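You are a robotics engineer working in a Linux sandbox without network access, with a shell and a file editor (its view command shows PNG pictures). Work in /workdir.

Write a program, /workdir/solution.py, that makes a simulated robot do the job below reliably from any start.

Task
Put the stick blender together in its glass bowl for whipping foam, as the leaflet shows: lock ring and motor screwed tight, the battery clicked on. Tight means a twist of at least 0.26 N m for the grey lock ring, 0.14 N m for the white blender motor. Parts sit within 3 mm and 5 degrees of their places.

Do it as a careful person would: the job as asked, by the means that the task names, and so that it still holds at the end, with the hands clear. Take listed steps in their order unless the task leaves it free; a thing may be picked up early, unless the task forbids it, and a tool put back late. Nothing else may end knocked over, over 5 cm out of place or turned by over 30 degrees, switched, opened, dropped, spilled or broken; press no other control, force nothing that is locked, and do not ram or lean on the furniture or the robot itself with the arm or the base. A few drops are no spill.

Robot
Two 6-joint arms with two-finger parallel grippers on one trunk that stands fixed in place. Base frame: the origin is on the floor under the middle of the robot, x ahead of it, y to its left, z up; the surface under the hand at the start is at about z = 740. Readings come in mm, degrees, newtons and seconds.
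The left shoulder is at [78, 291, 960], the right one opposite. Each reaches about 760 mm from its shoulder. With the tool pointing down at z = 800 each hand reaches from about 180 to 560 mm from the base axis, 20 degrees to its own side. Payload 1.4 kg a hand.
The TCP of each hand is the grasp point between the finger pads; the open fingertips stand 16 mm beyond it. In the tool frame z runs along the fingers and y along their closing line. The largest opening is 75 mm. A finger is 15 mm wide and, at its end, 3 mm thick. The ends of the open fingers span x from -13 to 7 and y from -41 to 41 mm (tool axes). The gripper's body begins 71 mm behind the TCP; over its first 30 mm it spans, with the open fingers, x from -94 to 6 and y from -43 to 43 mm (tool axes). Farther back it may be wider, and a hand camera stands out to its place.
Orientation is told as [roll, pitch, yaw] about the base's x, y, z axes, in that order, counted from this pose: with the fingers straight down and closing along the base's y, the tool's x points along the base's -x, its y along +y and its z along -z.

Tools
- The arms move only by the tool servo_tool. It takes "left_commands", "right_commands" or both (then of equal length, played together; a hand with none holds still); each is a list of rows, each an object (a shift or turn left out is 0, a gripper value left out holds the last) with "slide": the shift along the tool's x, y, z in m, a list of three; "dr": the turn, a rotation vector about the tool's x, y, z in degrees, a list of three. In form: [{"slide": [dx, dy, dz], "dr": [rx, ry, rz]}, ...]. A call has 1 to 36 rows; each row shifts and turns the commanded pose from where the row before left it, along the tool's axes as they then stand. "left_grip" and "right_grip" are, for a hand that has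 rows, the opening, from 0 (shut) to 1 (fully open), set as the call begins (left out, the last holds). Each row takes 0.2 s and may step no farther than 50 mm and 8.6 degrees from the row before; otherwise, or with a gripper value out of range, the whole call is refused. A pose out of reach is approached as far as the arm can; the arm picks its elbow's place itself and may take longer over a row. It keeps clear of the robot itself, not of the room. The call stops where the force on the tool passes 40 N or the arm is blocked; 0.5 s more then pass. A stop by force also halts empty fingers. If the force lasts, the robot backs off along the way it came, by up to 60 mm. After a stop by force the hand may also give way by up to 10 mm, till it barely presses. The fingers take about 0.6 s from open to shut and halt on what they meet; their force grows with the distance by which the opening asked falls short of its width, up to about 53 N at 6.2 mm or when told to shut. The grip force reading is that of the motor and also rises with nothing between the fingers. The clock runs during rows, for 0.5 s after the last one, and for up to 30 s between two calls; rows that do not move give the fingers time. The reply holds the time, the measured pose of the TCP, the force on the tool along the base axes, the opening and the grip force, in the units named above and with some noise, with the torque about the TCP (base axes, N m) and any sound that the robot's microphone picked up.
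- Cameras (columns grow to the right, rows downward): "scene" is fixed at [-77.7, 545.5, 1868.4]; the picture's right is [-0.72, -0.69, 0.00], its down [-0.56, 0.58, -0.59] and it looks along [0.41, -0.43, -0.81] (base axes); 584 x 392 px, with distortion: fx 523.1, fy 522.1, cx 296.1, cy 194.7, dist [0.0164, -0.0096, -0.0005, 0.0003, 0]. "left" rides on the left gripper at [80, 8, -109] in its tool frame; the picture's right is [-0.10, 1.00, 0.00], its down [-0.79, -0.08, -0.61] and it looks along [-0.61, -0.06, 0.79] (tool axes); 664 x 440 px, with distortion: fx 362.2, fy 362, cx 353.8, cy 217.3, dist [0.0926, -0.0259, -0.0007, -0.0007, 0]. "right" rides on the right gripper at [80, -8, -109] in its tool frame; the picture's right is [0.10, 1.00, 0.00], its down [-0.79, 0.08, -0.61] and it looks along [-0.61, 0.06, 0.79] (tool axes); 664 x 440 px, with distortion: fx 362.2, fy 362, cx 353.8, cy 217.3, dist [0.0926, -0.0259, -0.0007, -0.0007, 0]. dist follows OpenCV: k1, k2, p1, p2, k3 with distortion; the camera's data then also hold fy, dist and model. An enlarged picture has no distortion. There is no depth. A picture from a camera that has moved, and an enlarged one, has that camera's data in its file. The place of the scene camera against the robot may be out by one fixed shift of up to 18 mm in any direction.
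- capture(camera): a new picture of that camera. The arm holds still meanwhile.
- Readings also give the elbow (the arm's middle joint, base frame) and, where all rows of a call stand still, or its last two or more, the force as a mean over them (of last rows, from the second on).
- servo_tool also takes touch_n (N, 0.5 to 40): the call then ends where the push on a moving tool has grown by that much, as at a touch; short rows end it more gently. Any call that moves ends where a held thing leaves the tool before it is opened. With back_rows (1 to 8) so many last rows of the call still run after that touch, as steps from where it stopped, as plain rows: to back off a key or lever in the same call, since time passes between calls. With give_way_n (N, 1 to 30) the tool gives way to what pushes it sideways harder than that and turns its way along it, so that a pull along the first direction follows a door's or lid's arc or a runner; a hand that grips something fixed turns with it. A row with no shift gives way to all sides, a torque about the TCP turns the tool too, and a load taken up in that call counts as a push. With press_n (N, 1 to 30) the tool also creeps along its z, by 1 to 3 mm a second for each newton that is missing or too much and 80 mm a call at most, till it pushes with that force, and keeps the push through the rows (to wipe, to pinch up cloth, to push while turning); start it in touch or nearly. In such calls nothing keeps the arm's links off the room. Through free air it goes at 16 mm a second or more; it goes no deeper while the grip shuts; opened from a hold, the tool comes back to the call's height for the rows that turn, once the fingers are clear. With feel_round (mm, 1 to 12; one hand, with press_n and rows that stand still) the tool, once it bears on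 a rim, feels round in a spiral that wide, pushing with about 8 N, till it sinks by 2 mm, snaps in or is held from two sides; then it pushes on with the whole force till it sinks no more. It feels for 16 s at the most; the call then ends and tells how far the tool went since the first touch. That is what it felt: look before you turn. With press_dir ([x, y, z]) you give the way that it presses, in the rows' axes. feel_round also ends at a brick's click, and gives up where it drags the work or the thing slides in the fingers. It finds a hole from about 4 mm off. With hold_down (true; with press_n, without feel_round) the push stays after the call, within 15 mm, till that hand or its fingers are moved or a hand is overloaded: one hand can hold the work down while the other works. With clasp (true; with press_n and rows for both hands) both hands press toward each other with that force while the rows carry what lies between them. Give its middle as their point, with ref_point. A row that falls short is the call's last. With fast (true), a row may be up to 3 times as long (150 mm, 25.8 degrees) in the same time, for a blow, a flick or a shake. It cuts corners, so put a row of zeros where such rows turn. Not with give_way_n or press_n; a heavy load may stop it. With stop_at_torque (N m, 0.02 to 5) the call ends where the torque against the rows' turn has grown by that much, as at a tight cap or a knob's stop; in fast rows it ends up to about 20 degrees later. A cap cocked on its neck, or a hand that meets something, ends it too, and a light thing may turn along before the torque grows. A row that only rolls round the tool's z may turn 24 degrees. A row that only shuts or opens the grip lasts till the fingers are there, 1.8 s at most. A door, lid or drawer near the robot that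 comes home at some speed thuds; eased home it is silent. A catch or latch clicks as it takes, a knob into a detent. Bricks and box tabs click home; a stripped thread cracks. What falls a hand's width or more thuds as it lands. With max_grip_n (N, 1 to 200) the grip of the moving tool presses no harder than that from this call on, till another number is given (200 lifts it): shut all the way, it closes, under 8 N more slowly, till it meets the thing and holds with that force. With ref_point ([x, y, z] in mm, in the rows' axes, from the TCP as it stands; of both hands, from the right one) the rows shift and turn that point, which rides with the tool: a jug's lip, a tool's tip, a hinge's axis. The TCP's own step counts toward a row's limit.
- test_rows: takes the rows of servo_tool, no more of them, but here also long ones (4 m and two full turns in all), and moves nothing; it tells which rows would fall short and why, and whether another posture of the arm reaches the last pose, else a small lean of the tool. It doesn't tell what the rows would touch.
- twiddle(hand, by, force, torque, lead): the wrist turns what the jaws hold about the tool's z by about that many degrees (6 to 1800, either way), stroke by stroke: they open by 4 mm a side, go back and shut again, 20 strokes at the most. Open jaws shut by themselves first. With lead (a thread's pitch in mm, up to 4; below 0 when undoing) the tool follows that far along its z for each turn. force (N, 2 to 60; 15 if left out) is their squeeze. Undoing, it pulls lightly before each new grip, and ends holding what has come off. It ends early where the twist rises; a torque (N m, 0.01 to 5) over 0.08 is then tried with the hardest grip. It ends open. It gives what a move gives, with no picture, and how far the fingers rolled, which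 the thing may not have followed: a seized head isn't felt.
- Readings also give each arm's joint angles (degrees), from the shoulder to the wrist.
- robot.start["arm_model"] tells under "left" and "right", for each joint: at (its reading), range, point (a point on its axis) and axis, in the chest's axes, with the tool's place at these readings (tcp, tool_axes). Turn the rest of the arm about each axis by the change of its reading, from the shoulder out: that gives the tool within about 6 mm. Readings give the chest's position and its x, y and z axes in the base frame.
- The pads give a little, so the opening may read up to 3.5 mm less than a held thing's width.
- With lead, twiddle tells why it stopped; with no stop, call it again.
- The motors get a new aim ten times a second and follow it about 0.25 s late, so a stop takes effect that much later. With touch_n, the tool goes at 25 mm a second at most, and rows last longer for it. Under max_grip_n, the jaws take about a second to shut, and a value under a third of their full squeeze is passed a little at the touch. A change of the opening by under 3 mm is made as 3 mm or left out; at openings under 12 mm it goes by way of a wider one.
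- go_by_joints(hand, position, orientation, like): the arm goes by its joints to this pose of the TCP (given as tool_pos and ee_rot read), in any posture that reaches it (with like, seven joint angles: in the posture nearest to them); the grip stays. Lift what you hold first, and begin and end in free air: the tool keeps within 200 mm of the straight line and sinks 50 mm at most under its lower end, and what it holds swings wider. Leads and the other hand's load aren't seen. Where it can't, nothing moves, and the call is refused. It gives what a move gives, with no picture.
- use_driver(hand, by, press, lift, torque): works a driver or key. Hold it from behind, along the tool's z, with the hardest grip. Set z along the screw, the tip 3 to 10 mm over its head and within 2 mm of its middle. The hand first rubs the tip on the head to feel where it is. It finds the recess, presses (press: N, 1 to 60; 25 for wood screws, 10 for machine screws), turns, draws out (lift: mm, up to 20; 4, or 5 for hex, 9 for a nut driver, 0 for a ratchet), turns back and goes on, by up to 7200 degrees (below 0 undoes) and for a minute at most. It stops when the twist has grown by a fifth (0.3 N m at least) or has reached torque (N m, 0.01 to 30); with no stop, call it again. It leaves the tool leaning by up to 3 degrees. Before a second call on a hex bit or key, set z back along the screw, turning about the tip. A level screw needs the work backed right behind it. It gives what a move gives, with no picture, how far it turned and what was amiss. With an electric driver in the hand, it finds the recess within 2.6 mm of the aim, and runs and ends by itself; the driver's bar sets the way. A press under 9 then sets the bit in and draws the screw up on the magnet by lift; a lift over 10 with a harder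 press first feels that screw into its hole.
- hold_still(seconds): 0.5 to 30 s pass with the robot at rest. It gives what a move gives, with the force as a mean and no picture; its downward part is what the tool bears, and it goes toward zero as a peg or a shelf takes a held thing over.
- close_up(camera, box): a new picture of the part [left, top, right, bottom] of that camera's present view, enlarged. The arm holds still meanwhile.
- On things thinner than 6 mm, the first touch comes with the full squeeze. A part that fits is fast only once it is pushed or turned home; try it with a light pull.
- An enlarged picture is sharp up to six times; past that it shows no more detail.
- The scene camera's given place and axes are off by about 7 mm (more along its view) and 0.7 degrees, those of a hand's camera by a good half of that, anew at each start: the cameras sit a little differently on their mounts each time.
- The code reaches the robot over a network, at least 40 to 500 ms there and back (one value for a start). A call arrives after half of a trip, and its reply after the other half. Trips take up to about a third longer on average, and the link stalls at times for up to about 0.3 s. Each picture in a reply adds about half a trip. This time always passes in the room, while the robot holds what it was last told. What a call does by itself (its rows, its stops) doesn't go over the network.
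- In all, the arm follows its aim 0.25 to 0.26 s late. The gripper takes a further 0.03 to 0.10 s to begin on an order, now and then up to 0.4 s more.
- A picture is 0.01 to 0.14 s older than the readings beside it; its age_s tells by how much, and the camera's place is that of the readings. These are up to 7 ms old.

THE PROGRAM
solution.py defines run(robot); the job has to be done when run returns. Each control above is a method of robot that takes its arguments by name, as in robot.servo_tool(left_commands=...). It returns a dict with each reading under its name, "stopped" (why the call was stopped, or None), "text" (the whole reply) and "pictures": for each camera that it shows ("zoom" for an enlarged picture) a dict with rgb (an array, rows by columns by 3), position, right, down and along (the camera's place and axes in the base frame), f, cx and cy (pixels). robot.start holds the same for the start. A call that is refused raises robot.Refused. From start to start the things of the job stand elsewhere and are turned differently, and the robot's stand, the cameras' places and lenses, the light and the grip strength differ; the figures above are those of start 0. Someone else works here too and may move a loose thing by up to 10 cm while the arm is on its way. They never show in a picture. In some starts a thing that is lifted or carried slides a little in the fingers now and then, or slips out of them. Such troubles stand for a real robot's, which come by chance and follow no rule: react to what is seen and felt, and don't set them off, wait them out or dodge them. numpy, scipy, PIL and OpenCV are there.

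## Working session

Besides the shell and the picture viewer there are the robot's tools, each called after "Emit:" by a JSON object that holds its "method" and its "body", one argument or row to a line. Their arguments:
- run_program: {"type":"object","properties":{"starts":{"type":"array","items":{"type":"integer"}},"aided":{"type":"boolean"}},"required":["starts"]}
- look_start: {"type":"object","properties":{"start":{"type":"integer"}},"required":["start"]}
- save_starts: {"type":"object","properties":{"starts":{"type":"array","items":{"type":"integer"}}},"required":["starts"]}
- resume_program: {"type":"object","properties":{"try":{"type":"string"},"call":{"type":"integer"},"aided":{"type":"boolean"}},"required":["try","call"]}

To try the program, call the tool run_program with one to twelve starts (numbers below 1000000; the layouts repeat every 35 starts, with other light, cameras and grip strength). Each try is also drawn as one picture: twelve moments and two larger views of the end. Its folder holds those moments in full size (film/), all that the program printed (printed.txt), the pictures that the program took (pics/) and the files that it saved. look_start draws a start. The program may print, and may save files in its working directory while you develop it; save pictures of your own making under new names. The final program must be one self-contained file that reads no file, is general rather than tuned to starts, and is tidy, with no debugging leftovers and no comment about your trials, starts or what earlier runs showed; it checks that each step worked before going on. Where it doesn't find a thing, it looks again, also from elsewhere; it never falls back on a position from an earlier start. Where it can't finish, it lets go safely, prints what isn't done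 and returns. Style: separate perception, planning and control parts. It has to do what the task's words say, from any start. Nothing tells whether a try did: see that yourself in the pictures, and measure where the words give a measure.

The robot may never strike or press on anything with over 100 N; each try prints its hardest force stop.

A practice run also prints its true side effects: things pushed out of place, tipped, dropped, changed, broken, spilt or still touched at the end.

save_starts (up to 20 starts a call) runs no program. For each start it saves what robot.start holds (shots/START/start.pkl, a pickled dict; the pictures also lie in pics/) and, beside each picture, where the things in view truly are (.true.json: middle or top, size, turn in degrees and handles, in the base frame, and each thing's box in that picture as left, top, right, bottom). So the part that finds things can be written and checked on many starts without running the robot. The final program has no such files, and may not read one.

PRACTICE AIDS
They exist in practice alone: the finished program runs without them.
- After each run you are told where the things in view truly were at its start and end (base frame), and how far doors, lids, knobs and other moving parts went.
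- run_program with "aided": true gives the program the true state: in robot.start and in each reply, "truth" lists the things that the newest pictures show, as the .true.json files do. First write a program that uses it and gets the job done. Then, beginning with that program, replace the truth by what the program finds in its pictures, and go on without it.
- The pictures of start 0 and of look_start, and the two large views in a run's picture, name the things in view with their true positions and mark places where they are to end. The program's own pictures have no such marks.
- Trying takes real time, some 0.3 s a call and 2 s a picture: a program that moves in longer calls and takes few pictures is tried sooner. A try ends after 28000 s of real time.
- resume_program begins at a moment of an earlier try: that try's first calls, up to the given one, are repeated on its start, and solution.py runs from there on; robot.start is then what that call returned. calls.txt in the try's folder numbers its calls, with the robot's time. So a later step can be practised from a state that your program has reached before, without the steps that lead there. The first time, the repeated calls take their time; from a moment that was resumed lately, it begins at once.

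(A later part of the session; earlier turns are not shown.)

```bash
cd /workdir && cat src/50_planning.py
```

```text
# ======================================================================================
# Planning: clear poses and routes, grasps, viewpoints and free places
# ======================================================================================

class Setback(Exception):
    """A step did not work out; it may be tried again after a fresh look."""


class NoWay(Setback):
    """No clear route was found, so nothing has moved."""


@dataclass(frozen=True)
class Hold:
    """A way to hold a thing.

    tip: height in the thing down to which the fingers reach
    depth: the tool's z at which the pads bear on it
    lean: angle between the fingers and its axis, about the closing line
    width, opening: the gap between the fingers on it, and on their way to it
    radius, slant: for a hold on its wall, where that lies and how it slants
    """
    tip: float
    depth: float
    lean: float
    width: float
    opening: float
    radius: float = 0.0
    slant: float = 0.0

    def tool(self):
        """The tool's pose in the thing's frame."""
        lean = self.lean * RAD
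        height = self.tip + (16 - self.depth) * max(np.cos(lean), 0) + 6 * abs(np.sin(lean))
        turn = rot([-self.slant, 0, 0]) @ rot([0, -self.lean, 0]) @ POINTING_DOWN
        return Pose([0, self.radius, height], turn) @ Pose([0, 0, -self.depth])


LEANS = (0, 12, 24, 36, 46, 54, 60, -12, -24)
UPRIGHT_HOLDS = {
    "stand": [Hold(10, 13, lean, 16.5, 38, 54.5 * s, slant * s)
              for lean in LEANS for s in (1, -1) for slant in (0, 14) if lean > 3 * slant or not slant],
    "bowl": [Hold(48, 6, lean, 5, 32, 78.8 * s, 13 * s) for lean in LEANS for s in (1, -1)],
    "foot": [Hold(92, 4, lean, 34, 60) for lean in LEANS],
    "lid": [Hold(12.5, 9, lean, 49.8, 72) for lean in LEANS],
    "bush": [Hold(9, 10, lean, 49, 70) for lean in LEANS],
    "ring": [Hold(5, 9, lean, 59, 75) for lean in LEANS],
    "coupling": [Hold(12, 11, lean, 16, 36) for lean in LEANS],
    "motor": [Hold(72, 4, lean, 47, 70) for lean in LEANS],
    "battery": [Hold(16, 6, lean, 47, 68) for lean in LEANS],
}
CROSSINGS = (40, 50, 60, 70, 80, 90, 105, 120, 130, 140,
             -45, -55, -65, -75, -90, -105, -120, -135, -150)
LYING_HOLDS = {
    "foot": [Hold(tip, 4, lean, 34, 56) for lean in CROSSINGS for tip in (90, 75, 62)],
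    "bush": [Hold(8, 10, lean, 49, 70) for lean in CROSSINGS],
    "ring": [Hold(5, 9, lean, 59, 75) for lean in CROSSINGS],
    "coupling": [Hold(11, 12, lean, 16, 32) for lean in CROSSINGS],
    "motor": [Hold(tip, 2, lean, 48, 70) for lean in CROSSINGS for tip in (45, 30, 65)],
    "battery": [Hold(14, 4, lean, 47, 68) for lean in CROSSINGS],
}


@dataclass(frozen=True)
class Goal:
    """Where a thing is let go, and from how high above it is lowered there."""
    pose: Pose
    rise: float = 35.0


@dataclass
class Grasp:
    """A planned grasp of a thing, and the goal to which it can take it."""
    name: str
    side: str
    hold: Hold
    tool: Pose
    merit: float = 0.0
    goal: Goal = None

    def backed_off(self, distance):
        return self.tool.shifted(unit(UP - 0.6 * self.tool.axis) * distance)


def about_axis(pose, step):
    """The same pose of a round thing, turned about its axis in steps."""
    return [pose @ Pose(R=rot(UP * turn)) for turn in np.arange(0, 360, step)]


def joint_distance(start, goal):
    """How far the hand goes between two postures, as degrees at the shoulder."""
    change = goal - start
    return max(norm(change * [1.1, 1.1, 0.9, 0.5, 0.4, 0.4]), abs(change[1] + change[2]),
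               0.45 * np.hypot(change[1:4].sum(), abs(change[[0, 4, 5]]).sum()))


def joint_line(start, goal, step):
    """Postures after start up to goal, no more than a step apart."""
    return np.linspace(start, goal, int(joint_distance(start, goal) / step) + 2)[1:]


def parked(side):
    return inverse(side, facing_out(side, np.array([240.0, 420.0 * SIDES[side], 1010.0]), 8))


class Surroundings:
    """What one hand has to keep clear of, and the poses and routes that do.

    With alone, the other arm is taken to be parked.
    """

    FLOOR_BONUS = 5.0
    ROOMY = 25.0
    DRAWN_UP = np.array([-5.0, 75.0, 75.0])

    def __init__(self, world, side, alone=False):
        self.world, self.side = world, side
        self.load = world.things.get(world.held_by(side))
        self.solids = [(shape, pose.inv()) for shape, pose in world.solids([world.held_by(side)])]
        other = OTHER[side]
        joints = parked(other) if alone else inverse(other, world.reading[other])
        hand = hand_spheres(world.tool(other, forward(other, joints)[0]), world.opening[other])
        fingers, palm = np.split(hand, [-len(HAND_SPHERES)])
        clutter = [[x, y, z, 0] for x, y, _ in world.clutter[::3]
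                   for z in np.arange(CLUTTER_TOP - 15, TABLE_TOP, -35)]
        self.spheres = np.vstack([fingers[::5] + [0, 0, 0, 5], palm, link_spheres(other, joints),
                                  BASE_SPHERES, *clutter])

    def gap(self, spheres):
        """The least distance of some spheres from anything; the floor may be nearer."""
        points, radii = spheres[:, :3], spheres[:, 3]
        x, y, z = (self.world.pose("board").inv() @ points).T
        floor = np.clip(self.world.board_distance(points) - 3, z, z + BOARD_THICKNESS)
        leaflet = (BOARD_HALF[0] - x) * 0.87 + z * 0.45
        beam = np.maximum(points[:, 0] - BEAM_FRONT, points[:, 2] - BEAM_TOP) - 15
        rest = (cdist(points, self.spheres[:, :3]) - self.spheres[:, 3]).min(axis=1) - 15
        gaps = [floor + self.FLOOR_BONUS, leaflet, y + BOARD_TO_WALL, beam, rest]
        least = (np.min(gaps, axis=0) - radii).min()
        for shape, to_local in self.solids:
            local = to_local @ points
            reach = np.hypot(shape.radius, shape.height / 2) + least
            near = norm(local - shape.middle) - radii < reach
            if near.any():
                least = min(least, (shape.distance(local[near]) - radii[near]).min())
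        return least

    def posture(self, tool):
        return inverse(self.side, self.world.reading_for(self.side, tool))

    def margin(self, tool):
        """Degrees that the joints have left when the tool truly has that pose."""
        joints = inverse(self.side, tool)
        rough = joint_margin(joints)
        if rough < -12 or rough > 18 and joints[2] > 70:
            return rough
        return joint_margin(self.posture(tool))

    def hand_gap(self, tool, opening, loaded=False):
        spheres = [hand_spheres(tool, opening), link_spheres(self.side, inverse(self.side, tool))[6:]]
        if loaded and self.load:
            skin = tool @ self.load.pose @ self.load.shape.skin
            spheres.append(np.column_stack([skin, np.full(len(skin), self.load.shape.radius / 15)]))
        return self.gap(np.vstack(spheres))

    def _lifted(self, joints, height):
        """A posture near this one with the tool at least that high."""
        for share in np.linspace(0, 1, 11):
            drawn = joints.copy()
            drawn[1:4] += share * (self.DRAWN_UP - joints[1:4])
            tool = forward(self.side, drawn)[0]
            lifted = inverse(self.side, tool.shifted(UP * max(0, height - tool.p[2])))
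            if joint_margin(lifted) > 3:
                return lifted
        return drawn

    def _detours(self, start, goal):
        yield []
        lowest = min(forward(self.side, joints)[0].p[2] for joints in (start, goal))
        for height in np.arange(lowest + 40, 1160, 45):
            yield [self._lifted(start, height), self._lifted(goal, height)]
        yield [self._lifted(start, 1000), parked(self.side), self._lifted(goal, 1000)]
        random, limits = np.random.default_rng(0), (JOINT_RANGE + [4, -4]).T
        for _ in range(40):
            yield [self._lifted(np.clip(joints + random.normal(size=6) * 8, *limits),
                                random.uniform(lowest, lowest + 300)) for joints in (start, goal)]

    def route(self, goal, opening):
        """Postures that lead from the present one to the goal, well clear of everything."""
        def gap(joints):
            tool = self.world.tool(self.side, forward(self.side, joints)[0])
            return self.hand_gap(tool, opening, loaded=True)

        start = inverse(self.side, self.world.reading[self.side])
        first, last = gap(start), gap(goal)
        best, least = None, np.inf
        for tried, detour in enumerate(self._detours(start, goal)):
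            corners = [start, *detour, goal]
            checks = np.vstack([joint_line(a, b, 2.0) for a, b in zip(corners, corners[1:])])
            lack = 0.0
            for joints in checks[:-1]:
                wanted = min(self.ROOMY, first + joint_distance(start, joints),
                             last + joint_distance(joints, goal))
                found = gap(joints)
                lack = max(lack, (wanted - found) / max(wanted, 10))
                if found < min(first - 2, last - 2, 3) or lack > least:
                    break
            else:
                best, least = corners, lack
            if least < 0.15 + 0.03 * tried:
                break
        if best is None:
            raise NoWay(f"the {self.side} hand has no clear way")
        return np.vstack([joint_line(a, b, 3.5) for a, b in zip(best, best[1:])])

    def placement(self, held, goal, opening, margin):
        """The merit and pose of the best tool pose that takes a thing, held like that, to a goal.

        None if there is no such pose that leaves the joints that margin.
        """
        options = []
        for turned in about_axis(goal.pose, 10):
            tool = turned @ held.inv()
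            way = [tool, tool.shifted(UP * goal.rise)]
            left = min(self.margin(pose) for pose in way)
            if left > margin and abs(tool.R[2, 1]) < 0.55:
                gap = min(self.hand_gap(pose, opening) for pose in way)
                wrist = abs(inverse(self.side, tool)[4:]).sum()
                if gap > margin - 4:
                    options.append((min(gap, 20) / 2 + min(left, 15) / 2 - wrist / 60
                                    - 6 * abs(tool.R[2, 1]), tool))
        return max(options, key=lambda option: option[0], default=None)

    def best_grasp(self, name, hold, near=None):
        """The best grasp with that hold, or None; near is one from which it may hardly differ."""
        grasps = []
        for turned in about_axis(self.world.pose(name), 5 if near else 10):
            grasp = Grasp(name, self.side, hold, turned @ hold.tool())
            change = norm(near.tool.twist_to(grasp.tool)[3:]) if near else 0.0
            if change > 25 or grasp.tool.axis[2] > -0.3 or abs(grasp.tool.R[2, 1]) > 0.55:
                continue
            margin = min(self.margin(grasp.tool), self.margin(grasp.backed_off(45)) + 2)
            if margin < (3 if near else 5):
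                continue
            gap = min(self.hand_gap(grasp.backed_off(d), hold.opening) for d in (0, 12, 28, 45))
            grasp.merit = (2 * min(gap, 6) + min(margin, 15) / 3 - change / 5
                           - 6 * abs(grasp.tool.R[2, 1]) - abs(hold.lean) / 12 - abs(hold.slant))
            if gap > (1.0 if near else 1.5):
                grasps.append(grasp)
        return max(grasps, key=lambda grasp: grasp.merit, default=None)


def plan_grasp(world, name, goals):
    """The best grasp that takes a thing to one of the goals, the earlier the better; or None."""
    tilt, grasps = angle_between(world.pose(name).axis, UP), []
    holds = UPRIGHT_HOLDS[name] * int(tilt < 70) + LYING_HOLDS.get(name, []) * int(tilt > 40)
    for side in SIDES:
        room = Surroundings(world, side, alone=True)
        for grasp in filter(None, (room.best_grasp(name, hold) for hold in holds)):
            for rank, goal in enumerate(goals):
                plan = room.placement(grasp.hold.tool().inv(), goal, grasp.hold.width + 8, 6)
                if plan:
                    merit = grasp.merit + plan[0] - rank / 4 - 6 * world.failures[side, grasp.hold]
                    grasps.append(replace(grasp, merit=merit, goal=goal))
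                    break
    return max(grasps, key=lambda grasp: grasp.merit, default=None)


def tool_for(world, name, goal, height):
    """The tool pose nearest to the present one that holds a thing that high over a goal."""
    pose, tool = world.pose(name), world.tool(world.things[name].holder)
    return tool.turned(swing(pose.axis, goal.axis), pose.p).shifted(goal.p + UP * height - pose.p)


def gate_axis(world, name, gate):
    """Where a part is as it enters a gate: at the gate's height, on the axis of its guide."""
    guide = world.pose(gate.guide)
    return Pose(guide.along(world.seat(name).p[2] + gate.height - guide.p[2]))


STROKE, RUN_UP = 150.0, 10.0


def wound_back(tool):
    """The pose from which the open hand runs up to the beginning of a stroke."""
    return tool.turned(rot(UP * RUN_UP), tool.p)


def plan_turning(world, name, height, sides):
    """A grasp from straight above that begins a stroke, for a part that high over its seat."""
    hold, grasps = UPRIGHT_HOLDS[name][0], []
    pose = world.pose(name)
    point = pose.along(world.seat(name).p[2] + height + hold.tool().p[2] - pose.p[2])
    for side in sides:
        room = Surroundings(world, side, alone=True)
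        tools = [facing_out(side, point, 0, roll) for roll in np.linspace(-STROKE / 2, STROKE / 2, 7)]
        grasps.append(Grasp(name, side, hold, tools[0], min(room.margin(tool) for tool in tools)))
    return max(grasps, key=lambda grasp: grasp.merit)


SITE_ROOM = 125.0


def choose_site(world):
    """A place for the stand over which both hands can point straight down."""
    places = table_places(world, range(265, 380, 5), range(-150, 151, 5))
    left, right = (norm((places - SHOULDER[side])[:, :2]) for side in SIDES)
    cost = (np.maximum(left - 440, 0) + np.maximum(right - 365, 0)) / 10
    cost += norm(places[:, :2] - [295, -40]) / 200 + np.maximum(72 - world.board_distance(places), 0)
    for name in JOINTS:
        room = free_room(world, places, SHAPES.keys() - {name})
        cost += (room < SITE_ROOM + 3) + 10 / np.maximum(room, SITE_ROOM)
    cost -= 0.5 * (norm(places - world.pose("stand").p) < 6)
    return places[cost.argmin()]


def in_the_way(world, site):
    """The parts that lie where the whipper is to stand."""
    return [name for name in JOINTS
            if norm((world.pose(name) @ SHAPES[name].skin - site)[:, :2]).min() < SITE_ROOM]


def parking_places(world, name, site, size):
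    """Free places of that size, away from the site, for a thing; the best first."""
    places = table_places(world, range(270, 640, 20), range(-500, 501, 20))
    room = np.minimum(free_room(world, places, [name]), norm((places - site)[:, :2]) - SITE_ROOM)
    usable = ((room > size + 25) & (abs(world.board_distance(places)) > size + 12)
              & (norm((places - world.middle(name))[:, :2]) > 60))
    cost = norm(abs(places[:, :2]) - [330, 330]) / 3 - np.minimum(room, 130)
    chosen = []
    for place in places[usable][cost[usable].argsort()]:
        if len(chosen) < 10 and all(norm(place - other) > 90 for other in chosen):
            chosen.append(place)
    return chosen


def plan_parking(world, name, site, onward=None):
    """A grasp that stands a thing up out of the way, or else lays it so that one can; or None.

    With onward, a hand must be able to take it on to that goal from where it is stood.
    """
    def leading_to(goals, poses):
        return [Goal(pose) for pose in poses if plan_grasp(world.supposing(name, pose), name, goals)]

    shape = SHAPES[name]
    poses = [Pose(place) for place in parking_places(world, name, site, shape.radius)]
    standing = leading_to([onward], poses) if onward else [Goal(pose) for pose in poses]
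    grasp = plan_grasp(world, name, standing)
    if grasp or not shape.lying:
        return grasp
    for place in parking_places(world, name, site, max(shape.height / 2, shape.radius) + 10)[:5]:
        outward = heading(place - SHOULDER["left" if place[1] > 0 else "right"])
        for turn in (105, -105, 135, -135):
            pose = shape.resting(max(shape.lying, 90), outward + turn).shifted(place)
            grasp = plan_grasp(world, name, [Goal(pose)])
            if grasp and leading_to(standing, [pose]):
                return grasp
    return None


def plan_unblocking(world, name, site, movable):
    """A grasp that takes away a movable thing which keeps the hands from a thing, or None."""
    skin = world.pose(name) @ SHAPES[name].skin
    gaps = {other: cdist(skin, world.pose(other) @ SHAPES[other].skin).min()
            for other in movable if other != name}
    near = [other for other in sorted(gaps, key=gaps.get)[:3] if gaps[other] < 120]
    for gone in [[other] for other in near] + [near] * (len(near) > 1):
        if plan_parking(world.without(gone), name, site):
            for grasp in filter(None, (plan_parking(world, other, site) for other in gone)):
                return grasp
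    return None


def plan_sweep(world, name):
    """A hand, and the poses through which its shut fingers slide a thing into the open; or None."""
    def openness(places):
        return np.minimum(free_room(world, places, [name]), places[:, 0] - BEAM_FRONT - 70)

    middle, skin = world.middle(name), world.pose(name) @ SHAPES[name].skin
    ways = np.array([rot(UP * yaw) @ [90, 0, 0] for yaw in range(0, 360, 15)])
    before, halfway, after = (openness(middle + share * ways) for share in (0, 0.4, 1))
    order = np.argsort(-after)
    for way in ways[order][((halfway >= before - 1) & (after > before + 15))[order]]:
        if (skin[:, 2] < world.floor(skin + way) - 3).any():
            continue
        tip = middle + unit(way) * (((skin - middle) @ unit(way)).min() - 14)
        tip[2] = max(skin[:, 2].min(), *world.floor(np.linspace(tip, tip + way, 5))) + 6
        for tilt, side in itertools.product((0, 20, 35, 50), SIDES):
            room = Surroundings(world, side, alone=True)
            cleared = Surroundings(world.without([name]), side, alone=True)
            for yaw, roll in itertools.product(range(0, 360, 30 if tilt else 360), range(-90, 91, 45)):
                tool = facing_out(side, tip, 0, roll).turned(rot(rot(UP * yaw) @ [tilt, 0, 0]), tip)
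                above, first = (tool @ Pose(-UP * distance) for distance in (60, 16))
                poses = [above, first, first.shifted(way / 2), first.shifted(way), above.shifted(way)]
                if (all(room.margin(pose) > 5 for pose in poses)
                        and all(room.hand_gap(pose, 0) > 3 for pose in poses[:2])
                        and all(cleared.hand_gap(pose, 0) > 3 for pose in poses[2:])):
                    return side, poses
    return None


def plan_viewpoints(world, side, point, size, descent):
    """Yields poses from which this hand's camera sees a point from the side, the best first.

    They look across the other hand's view, and leave that hand free to go down by descent.
    """
    other = OTHER[side]
    rooms = [Surroundings(world.lowering(other, share * descent), side) for share in (0, 1, 0.5)]
    other_sight = unit((point - world.camera(other, world.tool(other)).p) * LEVEL)
    options, chosen = [], []
    for tilt, swerve, roll, distance in itertools.product(
            (25, 40, 55, 70), range(-60, 61, 15), (0, -40, 40, -80, 80), (60, 90, 125, 165, 220)):
        tool = facing_out(side, point, tilt, roll).turned(rot(UP * swerve), point)
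        tool = tool @ Pose([0.4 * distance - 35, 0, -distance])
        sight = point - world.camera(side, tool).p
        across = abs(np.cross(other_sight, unit(sight * LEVEL))[2])
        dip = angle_between(sight, UP) - 90
        merit = (2 * across - abs(dip - 25) / 25 - abs(norm(sight) - 2.6 * size) / 100
                 - abs(roll) / 400 - max(abs(swerve), 2 * swerve * SIDES[side]) / 80)
        options.append((merit, tool))
    worker = world.lowering(other, descent / 2).tool(other).inv()
    for _, tool in sorted(options, key=lambda option: -option[0]):
        eye = world.camera(side, tool).p
        if (rooms[0].margin(tool) > 5 and all(norm(eye - tried) > 70 for tried in chosen)
                and not BEAM.hides(point[None] - [0.7 * size, 0, 15], eye, 0)[0]
                and not hand_hides(worker @ point[None] + [0, 0, 8], worker @ eye, FULL_OPENING, 0)[0]
                and all(room.hand_gap(tool, FULL_OPENING) > 22 for room in rooms)):
            chosen.append(eye)
            yield tool


def plan_overviews(world, side, target, random, count):
    """Postures from which the camera looks down on a place, each from another side."""
    room, chosen = Surroundings(world, side, alone=True), []
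    for _ in range(400):
        tool = facing_out(side, target, random.uniform(0, 50), random.uniform(-150, 150))
        camera = world.camera(side, tool)
        sight = unit(camera.R @ [random.uniform(-0.3, 0.3), -0.25, 1])
        tool = tool.shifted(target - sight * random.uniform(300, 420) - camera.p)
        if (sight[2] < -0.65 and all(angle_between(sight, other) > 22 for other, _ in chosen)
                and tool.p[2] > 940 and room.margin(tool) > 5 and room.hand_gap(tool, 0) > 35):
            chosen.append((sight, room.posture(tool)))
    return sorted((joints for _, joints in chosen[:count]), key=lambda joints: joints[5])


def plan_survey(world, side):
    """Postures from which the camera covers this hand's half of the table."""
    room, sign = Surroundings(world, side, alone=True), SIDES[side]
    poses = [facing_out(side, np.array([x, y * sign, 1010]), tilt, roll * sign)
             for x, y, tilt, roll in ((330, 290, 8, 15), (400, 120, 12, -80), (240, 110, 3, -45),
                                      (290, 230, 3, 80), (290, 330, 3, -95))]
    return [inverse(side, pose) for pose in poses if room.hand_gap(pose, 0) > 25]
```

```bash
cd /workdir && cat src/dev.py; cat st4.py; cat ld.py; cat tr.sh; cat ev.sh; ls runs | tail -20
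```

```text
# ---- development hooks (not part of the final program)
import pickle, os, sys, traceback, time, io
np.set_printoptions(precision=1, suppress=True, linewidth=200)
DEV = dict(calls=0, pics=0, log=[], truth={}, out=None, n=0)
def say(*a):
    if DEV['out'] is None: DEV['out'] = open('trace.txt', 'w')
    print(DEV['calls'], *a, file=DEV['out'], flush=True)
class Proxy:
    def __init__(s, robot): s.r = robot; s.start = robot.start; s.Refused = robot.Refused
    def __getattr__(s, n):
        def f(**k):
            DEV['calls'] += 1
            try: r = getattr(s.r, n)(**k)
            except s.Refused as e: say('   >> REFUSED', n, e); raise
            if r.get('pictures'):
                DEV['pics'] += 1; d = dict(list(r['pictures'].values())[0])
                DEV['truth'] = {x: t for t in r.get('truth') or [] for x in SHAPES if t['name'].replace(' pack', '').endswith(x)}
                d['rgb'] = cv2.imencode('.png', np.asarray(d['rgb'], np.uint8))[1]; d['truth'] = DEV['truth']; d['reply'] = DEV.get('reply'); d['side'] = k.get('camera')
                os.makedirs('o', exist_ok=True); pickle.dump(d, open('o/%03d.pkl' % DEV['calls'], 'wb'))
                if 'heard' in r['text']: say('   >>', n, r['text'][:300])
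            else:
                DEV['reply'] = {x: v for x, v in r.items() if x != 'truth'}
                extra = [l for l in r['text'].split('\n') if l.strip() and not l.startswith(('left_', 'right_', 'chest', 'time', 'left joints', 'right joints', 'stops so far', 'hardest press'))]
                if extra: say('   >>', n, ' | '.join(extra)[:420])
            return r
        return f
class Pk(pickle.Pickler):
    def persistent_id(s, o):
        if isinstance(o, Proxy): return 'robot'
        if isinstance(o, Lathe): return 'shape:' + [k for k, v in SHAPES.items() if v is o][0]
        if isinstance(o, type) and globals().get(o.__name__) is o and o.__module__ == Pose.__module__: return 'class:' + o.__name__
def unpickle(path, robot=None):
    u = pickle.Unpickler(open(path, 'rb'))
    u.persistent_load = lambda i: robot if i == 'robot' else SHAPES[i[6:]] if i.startswith('shape') else globals()[i[6:]]
    return u.load()
def lean(p): return rotvec(swing(UP, p.axis))[:2]
def drawn(p, items):
    im = (np.exp(p.tone) - 30).clip(0, 255).astype(np.uint8)[..., ::-1].copy()
    for sh, po, c in items:
        X = po @ sh.outline(po.inv() @ p.pose.p, 5 * p.mm_per_pixel(po.p))[0]
        for u in p.project(X[p.shows(X)]): cv2.circle(im, (int(u[0] * 16), int(u[1] * 16)), 10, c, -1, cv2.LINE_AA, 4)
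    return im
def hook(cls, name):
    def deco(f):
        old = getattr(cls, name); setattr(cls, name, lambda s, *a, **k: f(old, s, *a, **k))
    return deco
def _setback(s, m): Exception.__init__(s, m); say('SETBACK', m); isinstance(s, NoWay) or print('[%d %s]' % (DEV['calls'], m.replace('the ', '')), end=' ')
Setback.__init__ = _setback
@hook(World, 'see')
def _(old, w, side, p, name, doubt, steady):
    w.place_camera(side, p); before = w.pose(name); cam = p.pose; DEV['fits'] = []
    rec = dict(side=side, name=name, guess=before, cam=cam, hands=p.hands, others=w.solids([name]), pic=DEV['calls'], holder=w.things[name].holder, truth=DEV['truth'].get(name), doubt=doubt, pred=w.filter.predicted(w._sight_rows(side, name)))
    f = old(w, side, p, name, doubt, steady); rec['steady'] = steady
    rec['fit'] = f; raw = f or DEV['fits'][0]; DEV['log'].append(rec)
    t = DEV['truth'].get(name); sh = w.things[name].shape
    say('see', side[0], name, 'ok' if f else 'FAIL', ','.join('%.2f' % g.score + '*' * (g is f and i > 0) if g else '-' for i, g in enumerate(DEV['fits'])), '/%.2f' % raw.seen if raw else '', 'moved', w.middle(name) - before @ sh.middle, '%.1f' % angle_between(before.axis, w.pose(name).axis),
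        *(['err', w.middle(name) - t['centre'], 'tilt %.1f/%d' % (angle_between(w.pose(name).axis, UP), t['tilt'])] if t else []))
    p.marks = getattr(p, 'marks', []) + [(sh, raw.pose if raw else before, (0, 200, 0) if f else (0, 0, 255))]
    cv2.imwrite('o/%03d.jpg' % DEV['calls'], drawn(p, p.marks))
    return f
@hook(EdgeFitter, 'fit')
def _(old, s, *a, **k):
    f = old(s, *a, **k); DEV['fits'] = DEV.get('fits', [])[-6:] + [f]; return f
@hook(Hand, '_send')
def _(old, h, commands, *a, **k):
    try: return old(h, commands, *a, **k)
    finally:
        F = np.array(h.reply.get(f"{h.side}_mean force", h.reply[f"{h.side}_ft_force"]))
        DEV['log'].append(dict(side=h.side, call=DEV['calls'], cmd=inverse(h.side, h.command), q=h.joints, wanted=h.wanted.copy(), lead=h.lead.copy(), trim=h.trim.copy(), wrench=h.wrench.copy(), F=F, M=h.twist, held=h.load, w=h.opening))
        names = [f.name for f in traceback.extract_stack() if f.name not in ('<lambda>', '_', '_follow')]
        say(' ', h.side[0], '.'.join(names[-2:]), len(commands), h.tool.p.round(0), 'miss', forward(h.side, h.wanted)[0].twist_to(h.world.reading[h.side]), 'F', F.round(0), 'Mz %.2f' % h.twist, 'w', h.opening)
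@hook(Hand, 'picture')
def _(old, h, *a):
    p = old(h, *a); p.call = DEV['calls']; p.truth = DEV['truth']; return p
@hook(World, 'confirm_seated')
def _(old, w, name):
    m = np.array(w.misfit(name)); ok = old(w, name); T = DEV['truth']; b = JOINTS[name].base
    say('SEATED', name, ok, m, *(['true', np.array(T[name]['centre']) - T[b]['centre'], T[name]['tilt']] if name in T and b in T else [])); return ok
@hook(Job, '_pass_gate')
def _(old, j, hand, gate, *a):
    c = DEV['calls']; n = hand.load; old(j, hand, gate, *a); say('GATE', n, gate.height, 'calls', DEV['calls'] - c, np.array(j.world.misfit(n)))
@hook(Job, '_stroke')
def _(old, j, hand, grasp, push):
    for t in old(j, hand, grasp, push):
        say('TWIST', grasp.name, '%.2f' % t, 'push %.0f' % hand.push); DEV['tw'] = '%.2f@%.0f' % (t, hand.push); yield t
_plan_grasp, _find_thing = plan_grasp, find_thing
def plan_grasp(world, name, *a, **k):
    t0 = time.process_time(); g = _plan_grasp(world, name, *a, **k)
    say('plan', name, *([g.side, g.hold.tip, g.hold.lean, 'merit %.1f' % g.merit, inverse(g.side, g.tool).round(0), 'to', g.goal.pose.p] if g else [None]), '%.1fs' % (time.process_time() - t0))
    return g
def find_thing(world, search, name, area, **k):
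    t0 = time.process_time()
    if name in world.last_seen or not world.solids():
        for l in world.lens.values(): l.tone = l.slopes = None
        Pk(open('find_%03d_%s.pkl' % (DEV['calls'], name), 'wb')).dump((world, [(p.call, p.pose, p.hands) for p in search.pictures], area, k))
    f = _find_thing(world, search, name, area, **k)
    t = next((p.truth[name] for p in search.pictures[::-1] if name in p.truth), None)
    say('FIND', name, *(['%.2f' % f.score, world.middle(name), 'tilt %.0f' % angle_between(world.pose(name).axis, UP)] if f else [None]), *(['true', t['centre'], t['tilt']] if t else []), '!!!' * bool(f and t and norm(world.middle(name) - t['centre']) > 15), '%.0fs' % (time.process_time() - t0))
    for p in search.pictures: cv2.imwrite('o/%03d.jpg' % p.call, drawn(p, [(s, q, (0, 0, 255)) for s, q in world.solids()]))
    return f
@hook(Mover, 'sweep')
def _(old, m, name):
    say('SWEEP', name); print('[%d sweep]' % DEV['calls'], end=' '); return old(m, name)
@hook(TableSearch, 'verify')
def _(old, s, shape, pose, lean, *a):
    f = old(s, shape, pose, lean, *a)
    if lean == 4.0:
        name = [k for k, v in SHAPES.items() if v is shape][0]; t = next((p.truth[name] for p in s.pictures[::-1] if name in p.truth), None)
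        say('REVIEW', name, '%.2f' % f.score if f else None, '%.0f' % norm(pose @ shape.middle - t['centre']) if t else '')
    return f
def dump(job, n):
    for h in job.hands.values(): h.reply = {k: v for k, v in h.reply.items() if k != 'pictures'}
    for l in job.world.lens.values(): l.tone = l.slopes = None
    Pk(open('state_%03d_%s.pkl' % (DEV['calls'], n), 'wb')).dump((DEV['calls'], n, job)); say('STEP', n)
class Stop(BaseException): pass
@hook(Job, '_take_step')
def _(old, j):
    n = '_'.join(j.todo[0]); dump(j, n)
    if n == UNTIL: raise Stop
    old(j); print(n[0] + n.split('_')[1][:3], DEV['calls'], *([DEV['tw']] if n[0] == 's' else []), end='; ')
@hook(Job, '_recover')
def _(old, j):
    if DEV.pop('skip', False): return
    dump(j, 'recover'); DEV['n'] += 1
    if UNTIL == 'recover' and DEV['n'] > 1 or DEV['calls'] > DEV.get('limit', 1500): raise Stop
    old(j)
def run(robot):
    robot = Proxy(robot); job = None
    if not RESUME: pickle.dump(robot.start, open('start.pkl', 'wb'))
    try:
        if RESUME:
            DEV['calls'], first, job = unpickle(RESUME, robot); DEV['skip'] = first != 'recover'; DEV['n'] = int(DEV['skip']); DEV['limit'] = DEV['calls'] + 1100
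            for h in job.hands.values():
                if 'left_tool_pos' in robot.start: h.reply = robot.start
        else:
            job = Job(robot)
        try:
            try: job.work()
            except Setback as e: print('GAVE UP', e)
            job.finish(); dump(job, 'end')
        except Stop: print('STOPPED')
        if 'experiment' in globals(): experiment(job); dump(job, 'after')
    except Exception as e:
        say(traceback.format_exc()); print('EXC', repr(e), traceback.format_exc()[-500:]); dump(job, 'exc')
    finally:
        Pk(open('log.pkl', 'wb')).dump(DEV['log'])
def tell(job, m=''):
    T = {}
    for c in ('scene', 'left', 'right'):
        job.hands['left'].robot.capture(camera=c); T.update(DEV['truth'])
        if all(n in T for n in m.split() if n in SHAPES): break
    say('TRUE', m, ' '.join('%s %s y%d t%d;' % (n[:3], np.array(t['centre']).astype(int), t['yaw'], t['tilt']) for n, t in T.items() if n in m.split()))
from ld import *
np.set_printoptions(precision=2)
for run,side,cuts in (('037_start114','left',(0,46,96,151,205,240,420)),('035_start101','left',(0,45,94,150,300,620)),('035_start101','right',(0,45,94,150,300,620)),('035_start102','left',(0,45,94,150,300,620))):
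    L=[e for e in log(run) if 'q' in e and e['side']==side and not e['held'] and abs(e['wrench']).max()<0.1 and abs(e['q']-e['cmd']).max()>1e-6]
    for a,b in zip(cuts,cuts[1:]):
        m=[e for e in L if a<=e['call']<b]; pk=[e for e in m if abs(e['q']-parked(side)).max()<5]
        if m: print(run[-3:],side[0],a,len(m),np.mean([e['q']-e['cmd'] for e in m],0),'park',np.mean([forward(side,e['cmd'])[0].twist_to(forward(side,e['q'])[0]) for e in pk],0).round(1) if pk else '',np.mean([e['F'] for e in m],0).round())
import sys,glob,pickle
import solution; from solution import *
solution.say=lambda *a: None
def R(n): return 'runs/'+n
def log(n): return unpickle(R(n)+'/log.pkl')
def state(n,c): return unpickle(glob.glob(R(n)+'/state_%03d*'%c)[0])[2]
def raw(n,c):
    d=pickle.load(open(R(n)+'/o/%03d.pkl'%c,'rb')); d['rgb']=cv2.imdecode(d['rgb'],1); return d
def pic(n,c): return Picture(raw(n,c))
#!/bin/bash
# tr.sh RUN FROM TO [grep -v pattern] [width]
awk -v a=$2 -v b=$3 '$1+0>=a && $1+0<=b' runs/$1/trace.txt | sed 's/ *|\? *hardest press of base, trunk or arm so far: [0-9]* N//' | grep -v ">> [a-z_]*$" | grep -v "${4:-XXXX}" | sed 's/  */ /g; s/\[ /[/g; s/\. / /g; s/\.\]/]/g; s/ \]/]/g; s/-0 /0 /g' | cut -c1-${5:-130} | head -70
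#!/bin/bash
# ev.sh RUN [pattern] [width] [lines]: key events
sed 's/ *|\? *hardest press of base, trunk or arm so far: [0-9]* N//' runs/$1/trace.txt | grep -v ">> [a-z_]*$" | grep "${2:->>\|SETBACK\|!!!\|SEATED.*False}" | sed 's/  */ /g; s/\[ /[/g; s/\. / /g; s/\.\]/]/g; s/ \]/]/g; s/servo_tool //; s/; the commanded pose is now the measured one//; s/\.0,/,/g; s/\.0\]/]/g' | cut -c1-${3:-160} | head -${4:-40}
035_start107
035_start108
035_start109
035_start110
035_start111
036_start112
036_start113
036_start114
036_start115
036_start116
036_start117
036_start118
036_start119
036_start120
036_start121
036_start122
036_start123
037_start114
037_start118
037_start120
```

```bash
cd /workdir; grep -h ">>" runs/035_start101/trace.txt runs/037_start114/trace.txt | grep -v ">> [a-z_]* *hardest press of base, trunk or arm so far: [0-9]* N$" | cut -c1-420 | head -30; ls runs/036_start118; head -5 runs/036_start118/calls.txt | cut -c1-300; grep -n "go_by" runs/036_start118/calls.txt | cut -c1-400; cat runs/036_start118/printed.txt
```

```text
47    >> servo_tool stopped in row 5 (right hand): the held thing left the tool; the commanded pose is now the measured one
96    >> servo_tool stopped in row 5 (right hand): the held thing left the tool; the commanded pose is now the measured one
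610    >> servo_tool heard: snap
48    >> servo_tool stopped in row 5 (left hand): the held thing left the tool; the commanded pose is now the measured one
98    >> servo_tool stopped in row 5 (left hand): the held thing left the tool; the commanded pose is now the measured one
153    >> servo_tool stopped in row 5 (left hand): the held thing left the tool; the commanded pose is now the measured one
256    >> servo_tool right hand out of reach, approached as far as the arm can: row 5 (row 5: joint 4 at its end (1 is at the shoulder); short by 8.0 mm and 0.0 degrees)
calls.txt
film
film.png
pics
printed.txt
solution.py
1 0.9 s go_by_joints
2 1.8 s servo_tool
3 3.7 s servo_tool
4 9.8 s servo_tool
5 10.7 s go_by_joints
1:1 0.9 s go_by_joints
5:5 10.7 s go_by_joints
93:93 228.4 s go_by_joints
154:154 426.0 s go_by_joints
201:201 566.5 s go_by_joints
249:249 708.0 s go_by_joints
296:296 845.4 s go_by_joints
Trying again: the stand slipped out of the hand.
Trying again: the stand slipped out of the hand.
Trying again: the stand slipped out of the hand.
Trying again: the stand slipped out of the hand.
Trying again: the stand slipped out of the hand.
Trying again: the bowl does not go on.
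Trying again: the bowl does not go on.
Trying again: the bowl does not go on.
Trying again: the bowl is not where it was.
Trying again: the bowl does not go on.
Trying again: the bowl does not go on.
Giving up: the bowl does not go on.
Not done: mount the bowl, mount the foot, mount the lid, mount the bush, mount the ring, screw the ring, mount the coupling, mount the motor, screw the motor, mount the battery
```

```bash
cd /workdir && cat src/10_geometry.py; sed -n 1,140p src/20_models.py
```

```text
"""Assembles the foam whipper of the leaflet with two arms and their hand cameras.

The file has five parts: geometry, models of the robot and the things, perception, planning and
control. Lengths are in mm, angles in degrees, forces in N and torques in N m.
"""
import contextlib
import copy
import itertools
from collections import Counter
from dataclasses import dataclass, replace

import cv2
import numpy as np
from numpy.lib.stride_tricks import sliding_window_view
from scipy import ndimage
from scipy.spatial import ConvexHull
from scipy.spatial.distance import cdist
from scipy.spatial.transform import Rotation

# ======================================================================================
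# Geometry
# ======================================================================================

RAD = np.pi / 180
UP = np.array([0.0, 0.0, 1.0])
LEVEL = np.array([1.0, 1.0, 0.0])


def norm(v):
    return np.sqrt(np.sum(np.square(v), axis=-1))


def unit(v):
    return v / np.maximum(norm(v), 1e-12)[..., None]


def rot(vector):
    """The rotation matrix of a rotation vector."""
    return cv2.Rodrigues(np.asarray(vector, float) * RAD)[0]


def rotvec(matrix):
    return Rotation.from_matrix(matrix).as_rotvec(degrees=True)


def angle_between(a, b):
    return np.arccos(np.clip(unit(a) @ unit(b), -1, 1)) / RAD


def swing(a, b):
    """The shortest rotation that takes direction a to direction b."""
    return rot(unit(np.cross(a, b) + [1e-9, 0, 0]) * angle_between(a, b))


def heading(v):
    return np.arctan2(v[1], v[0]) / RAD


def lever(offset):
    """Matrix that restates a twist (shift, turn) about a point that lies offset away."""
    x, y, z = offset * RAD
    matrix = np.eye(6)
    matrix[:3, 3:] = [[0, z, -y], [-z, 0, x], [y, -x, 0]]
    return matrix


def reframe(rotation):
    """Matrix that turns a twist's axes."""
    return np.kron(np.eye(2), rotation)


def spread(mm, degrees):
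    """Covariance of a twist; each argument is one deviation or one per axis."""
    return np.diag(np.concatenate([np.ones(3) * mm, np.ones(3) * degrees]) ** 2)


class Pose:
    """A rigid placement: origin p and axes R (as columns)."""

    def __init__(self, p=(0, 0, 0), R=None):
        self.p = np.array(p, float)
        self.R = np.eye(3) if R is None else R

    def __matmul__(self, other):
        if isinstance(other, Pose):
            return Pose(self.p + self.R @ other.p, self.R @ other.R)
        return np.asarray(other) @ self.R.T + self.p

    @property
    def axis(self):
        return self.R[:, 2]

    def along(self, height):
        """The point that far along the z axis."""
        return self.p + self.axis * height

    def inv(self):
        return Pose(-self.p @ self.R, self.R.T)

    def shifted(self, shift):
        return Pose(self.p + shift, self.R)

    def turned(self, rotation, pivot):
        return Pose(pivot + rotation @ (self.p - pivot), rotation @ self.R)

    def nudged(self, twist):
        return Pose(self.p + twist[:3], rot(twist[3:]) @ self.R)

    def twist_to(self, other):
        return np.concatenate([other.p - self.p, rotvec(other.R @ self.R.T)])

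    def line_to(self, other, step, turn):
        """Poses on the straight way to another one, no more than step and turn apart."""
        twist = self.twist_to(other)
        count = int(max(norm(twist[:3]) / step, norm(twist[3:]) / turn)) + 1
        return [self.nudged(twist * (i + 1) / count) for i in range(count)]


class Convex:
    """The convex hull of some corners, as something that blocks the view."""

    def __init__(self, corners):
        self.planes = np.unique(ConvexHull(corners).equations.round(4), axis=0)

    def hides(self, points, eye, margin):
        normals, offsets = self.planes[:, :3], self.planes[:, 3] - margin
        outside = points @ normals.T + offsets
        rate = (eye - points) @ normals.T + 1e-9
        crossing = -outside / rate
        enter = np.where(rate < 0, crossing, 0).max(axis=1)
        leave = np.where(rate > 0, crossing, 1).min(axis=1)
        return np.maximum(enter, 0) < np.minimum(leave, 1)


# ======================================================================================
# Models: the robot
# ======================================================================================

SIDES = {"left": 1, "right": -1}
OTHER = {"left": "right", "right": "left"}
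SHOULDER = {side: np.array([60.0, 300.0 * sign, 960.0]) for side, sign in SIDES.items()}
POINTING_DOWN = np.diag([-1.0, 1.0, -1.0])
POINTING_AHEAD = np.array([[0.0, 0.0, 1.0], [0.0, 1.0, 0.0], [-1.0, 0.0, 0.0]])
JOINT_AXES = np.eye(3)[[2, 1, 1, 1, 2, 0]]
JOINT_ZERO = np.array([0, 0, 90, 0, 0, 0])
JOINT_RANGE = np.array([[-148, 148], [-88, 118], [27, 175], [-88, 88], [-88, 88], [-118, 118]])
LINKS = np.array([[20, 0, 0], [0, 0, 264], [245, 0, 60], [74, 0, 0], [0, 0, 0], [166.3, 0, -44]])
HOME_JOINTS = np.array([0.0, 15.0, 90.0, 75.0, 0.0, 0.0])
FULL_OPENING = 75.0
BEAM_FRONT, BEAM_TOP = 152.0, 870.0
BASE_SPHERES = np.array([[*(SHOULDER[side] - UP * depth), 57]
                         for side in SIDES for depth in (0, 35, 70)])

# A finger in the tool frame, y counted outward from its pad: corners of three cross-sections,
# and the edges that its own camera sees against the background.
FINGER_SECTIONS = np.array([
    [[6, 0, 16], [6, 2.8, 16], [-5.5, 0, 16], [-5.5, 2.8, 16]],
    [[6, 0.3, -12], [6, 7.6, -12], [-30, 0.7, -12], [-30, 7.6, -12]],
    [[6.5, 3, -52], [6.5, 24, -52], [-70, 3, -52], [-70, 24, -52]]])
FINGER_EDGES = np.array([
    [[5.88, 3.13, 14], [6.08, 7.56, -11.6]], [[6.08, 7.56, -11.6], [6.29, 21.78, -46]],
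    [[-7.09, -0.21, 14], [-33.32, 0.88, -16]], [[-5, 0.05, 16], [3, 0.05, 16]],
    [[5.83, 1, 15.78], [6.07, 2.2, 15.91]]])


def on_finger(points, sign, opening):
    """Finger points in the tool frame, for the finger on that side of the opening."""
    return (points + [0, opening / 2, 0]) * [1, sign, 1]


def box_corners(*ranges):
    return np.array(list(itertools.product(*ranges)), float)


FINGER_HULLS = [Convex(FINGER_SECTIONS[:2].reshape(-1, 3)),
                Convex(FINGER_SECTIONS[1:].reshape(-1, 3)),
                Convex(box_corners((-97, 7), (0, 25), (-63, -48)))]
PALM_HULLS = [Convex(box_corners((-94, 7), (-44, 44), (-100, -58))),
              Convex(box_corners((-76, -12), (-32, 32), (-200, -100)))]
BEAM = Convex(box_corners((-150, BEAM_FRONT), (-420, 420), (740, BEAM_TOP)))


def hand_hides(points, eye, opening, margin):
    """Which points the gripper hides from an eye, all in the tool frame."""
    hidden = np.any([hull.hides(points, eye, margin) for hull in PALM_HULLS], axis=0)
    for sign, hull in itertools.product((1, -1), FINGER_HULLS):
        mirror, pad = [1, sign, 1], [0, opening / 2, 0]
        hidden |= hull.hides(points * mirror - pad, eye * mirror - pad, margin)
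    return hidden


# Spheres (x, y, z, radius) in the tool frame that stand for the hand in tests of clearance.
FINGER_POINTS = np.array([
    (x, y, z) for z, back, thick, count in (
        (16, -6, 2.8, 3), (10, -11, 3.8, 3), (3, -17, 5, 4), (-4, -23, 6.3, 4), (-12, -30, 7.6, 5),
        (-22, -40, 12, 5), (-33, -52, 16, 5), (-44, -68, 21, 6), (-56, -97, 24, 7))
    for x in np.linspace(6, back, count) for y in (0, thick)])
HAND_SPHERES = np.array(
    [(x, y, -72, 12) for x in np.linspace(-84, -3, 5) for y in (-42, -21, 0, 21, 42)]
    + [(-44, 0, z, 40) for z in (-105, -135, -165, -195)]
    + [(80, 0, -112, 24), (50, 0, -120, 18), (20, 0, -125, 18)])


def hand_spheres(tool, opening):
    fingers = np.vstack([on_finger(FINGER_POINTS, sign, opening) for sign in (1, -1)])
    spheres = np.vstack([np.pad(fingers, ((0, 0), (0, 1))), HAND_SPHERES])
    return np.column_stack([tool @ spheres[:, :3], spheres[:, 3]])


def link_spheres(side, joints):
    """Spheres along the arm, and over the wrist's motor, which stands out along its axis."""
    _, points, axes = forward(side, joints)
    corners = [*points[1:5], points[4] + 68 * axes[4]]
    centres = np.vstack([np.linspace(a, b, int(norm(b - a) / 35) + 2)
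                         for a, b in zip(corners, corners[1:])])
    return np.column_stack([centres, np.full(len(centres), 42.0)])


def forward(side, joints):
    """The tool's pose, and a point on each joint's axis with that axis."""
    point, rotation, points, axes = SHOULDER[side], np.eye(3), [], []
    for axis, link, angle in zip(JOINT_AXES, LINKS, joints - JOINT_ZERO):
        points.append(point)
        axes.append(rotation @ axis)
        rotation = rotation @ rot(axis * angle)
        point = point + rotation @ link
    return Pose(point, rotation @ POINTING_AHEAD), np.array(points), np.array(axes)


def inverse(side, tool):
    """Joint angles for a tool pose; beyond reach the elbow comes out as stretched."""
    wrist = tool @ [-44, 0, -166.3] - SHOULDER[side]
    yaw = heading(wrist)
    m = rot(-UP * yaw) @ tool.R @ POINTING_AHEAD.T
    pitch = np.arctan2(-m[2, 0], m[0, 0])
    bend, roll = np.arcsin(np.clip(m[1, 0], -1, 1)), np.arctan2(-m[1, 2], m[1, 1])
    out = norm(wrist[:2]) - LINKS[0, 0] - LINKS[3, 0] * np.cos(pitch)
    up = wrist[2] + LINKS[3, 0] * np.sin(pitch)
    upper, fore = norm(LINKS[1:3])
    knee = np.arccos(np.clip((out**2 + up**2 - upper**2 - fore**2) / (2 * upper * fore), -1, 1))
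    shoulder = np.arctan2(out, up) - np.arctan2(fore * np.sin(knee), upper + fore * np.cos(knee))
    elbow = knee + np.arctan2(LINKS[2, 2], LINKS[2, 0])
    nod = pitch - shoulder - elbow + np.pi / 2
    return np.array([yaw * RAD, shoulder, elbow, nod, bend, roll]) / RAD


def joint_margin(joints):
    """Degrees left to the nearest end of a joint's useful range."""
    return min((joints - JOINT_RANGE[:, 0]).min(), (JOINT_RANGE[:, 1] - joints).min())


def jacobian(side, joints):
    """The tool's twist per degree of each joint (as columns)."""
    tool, points, axes = forward(side, joints)
    return np.hstack([np.cross(axes, tool.p - points) * RAD, axes]).T


HOME_MOTION = jacobian("left", HOME_JOINTS)
HOME_PLACE = {side: forward(side, HOME_JOINTS)[0].p for side in SIDES}


def error_basis(side, joints):
    """Twists by which the true tool departs from its reading, one column per cause.

    The causes are offsets of the joints, sag of the two wrist joints, a constant twist and a
    tilt of the arm's base.
    """
    tool, points, axes = forward(side, joints)
    motion = jacobian(side, joints)
    offsets = motion.copy()
    offsets[:3] -= HOME_MOTION[:3]
    palm = points[4] + 75 * tool.axis
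    moments = [0.0074 * (palm - points[3]) + 0.0081 * (points[4] - points[3]),
               0.0074 * (palm - points[4])]
```

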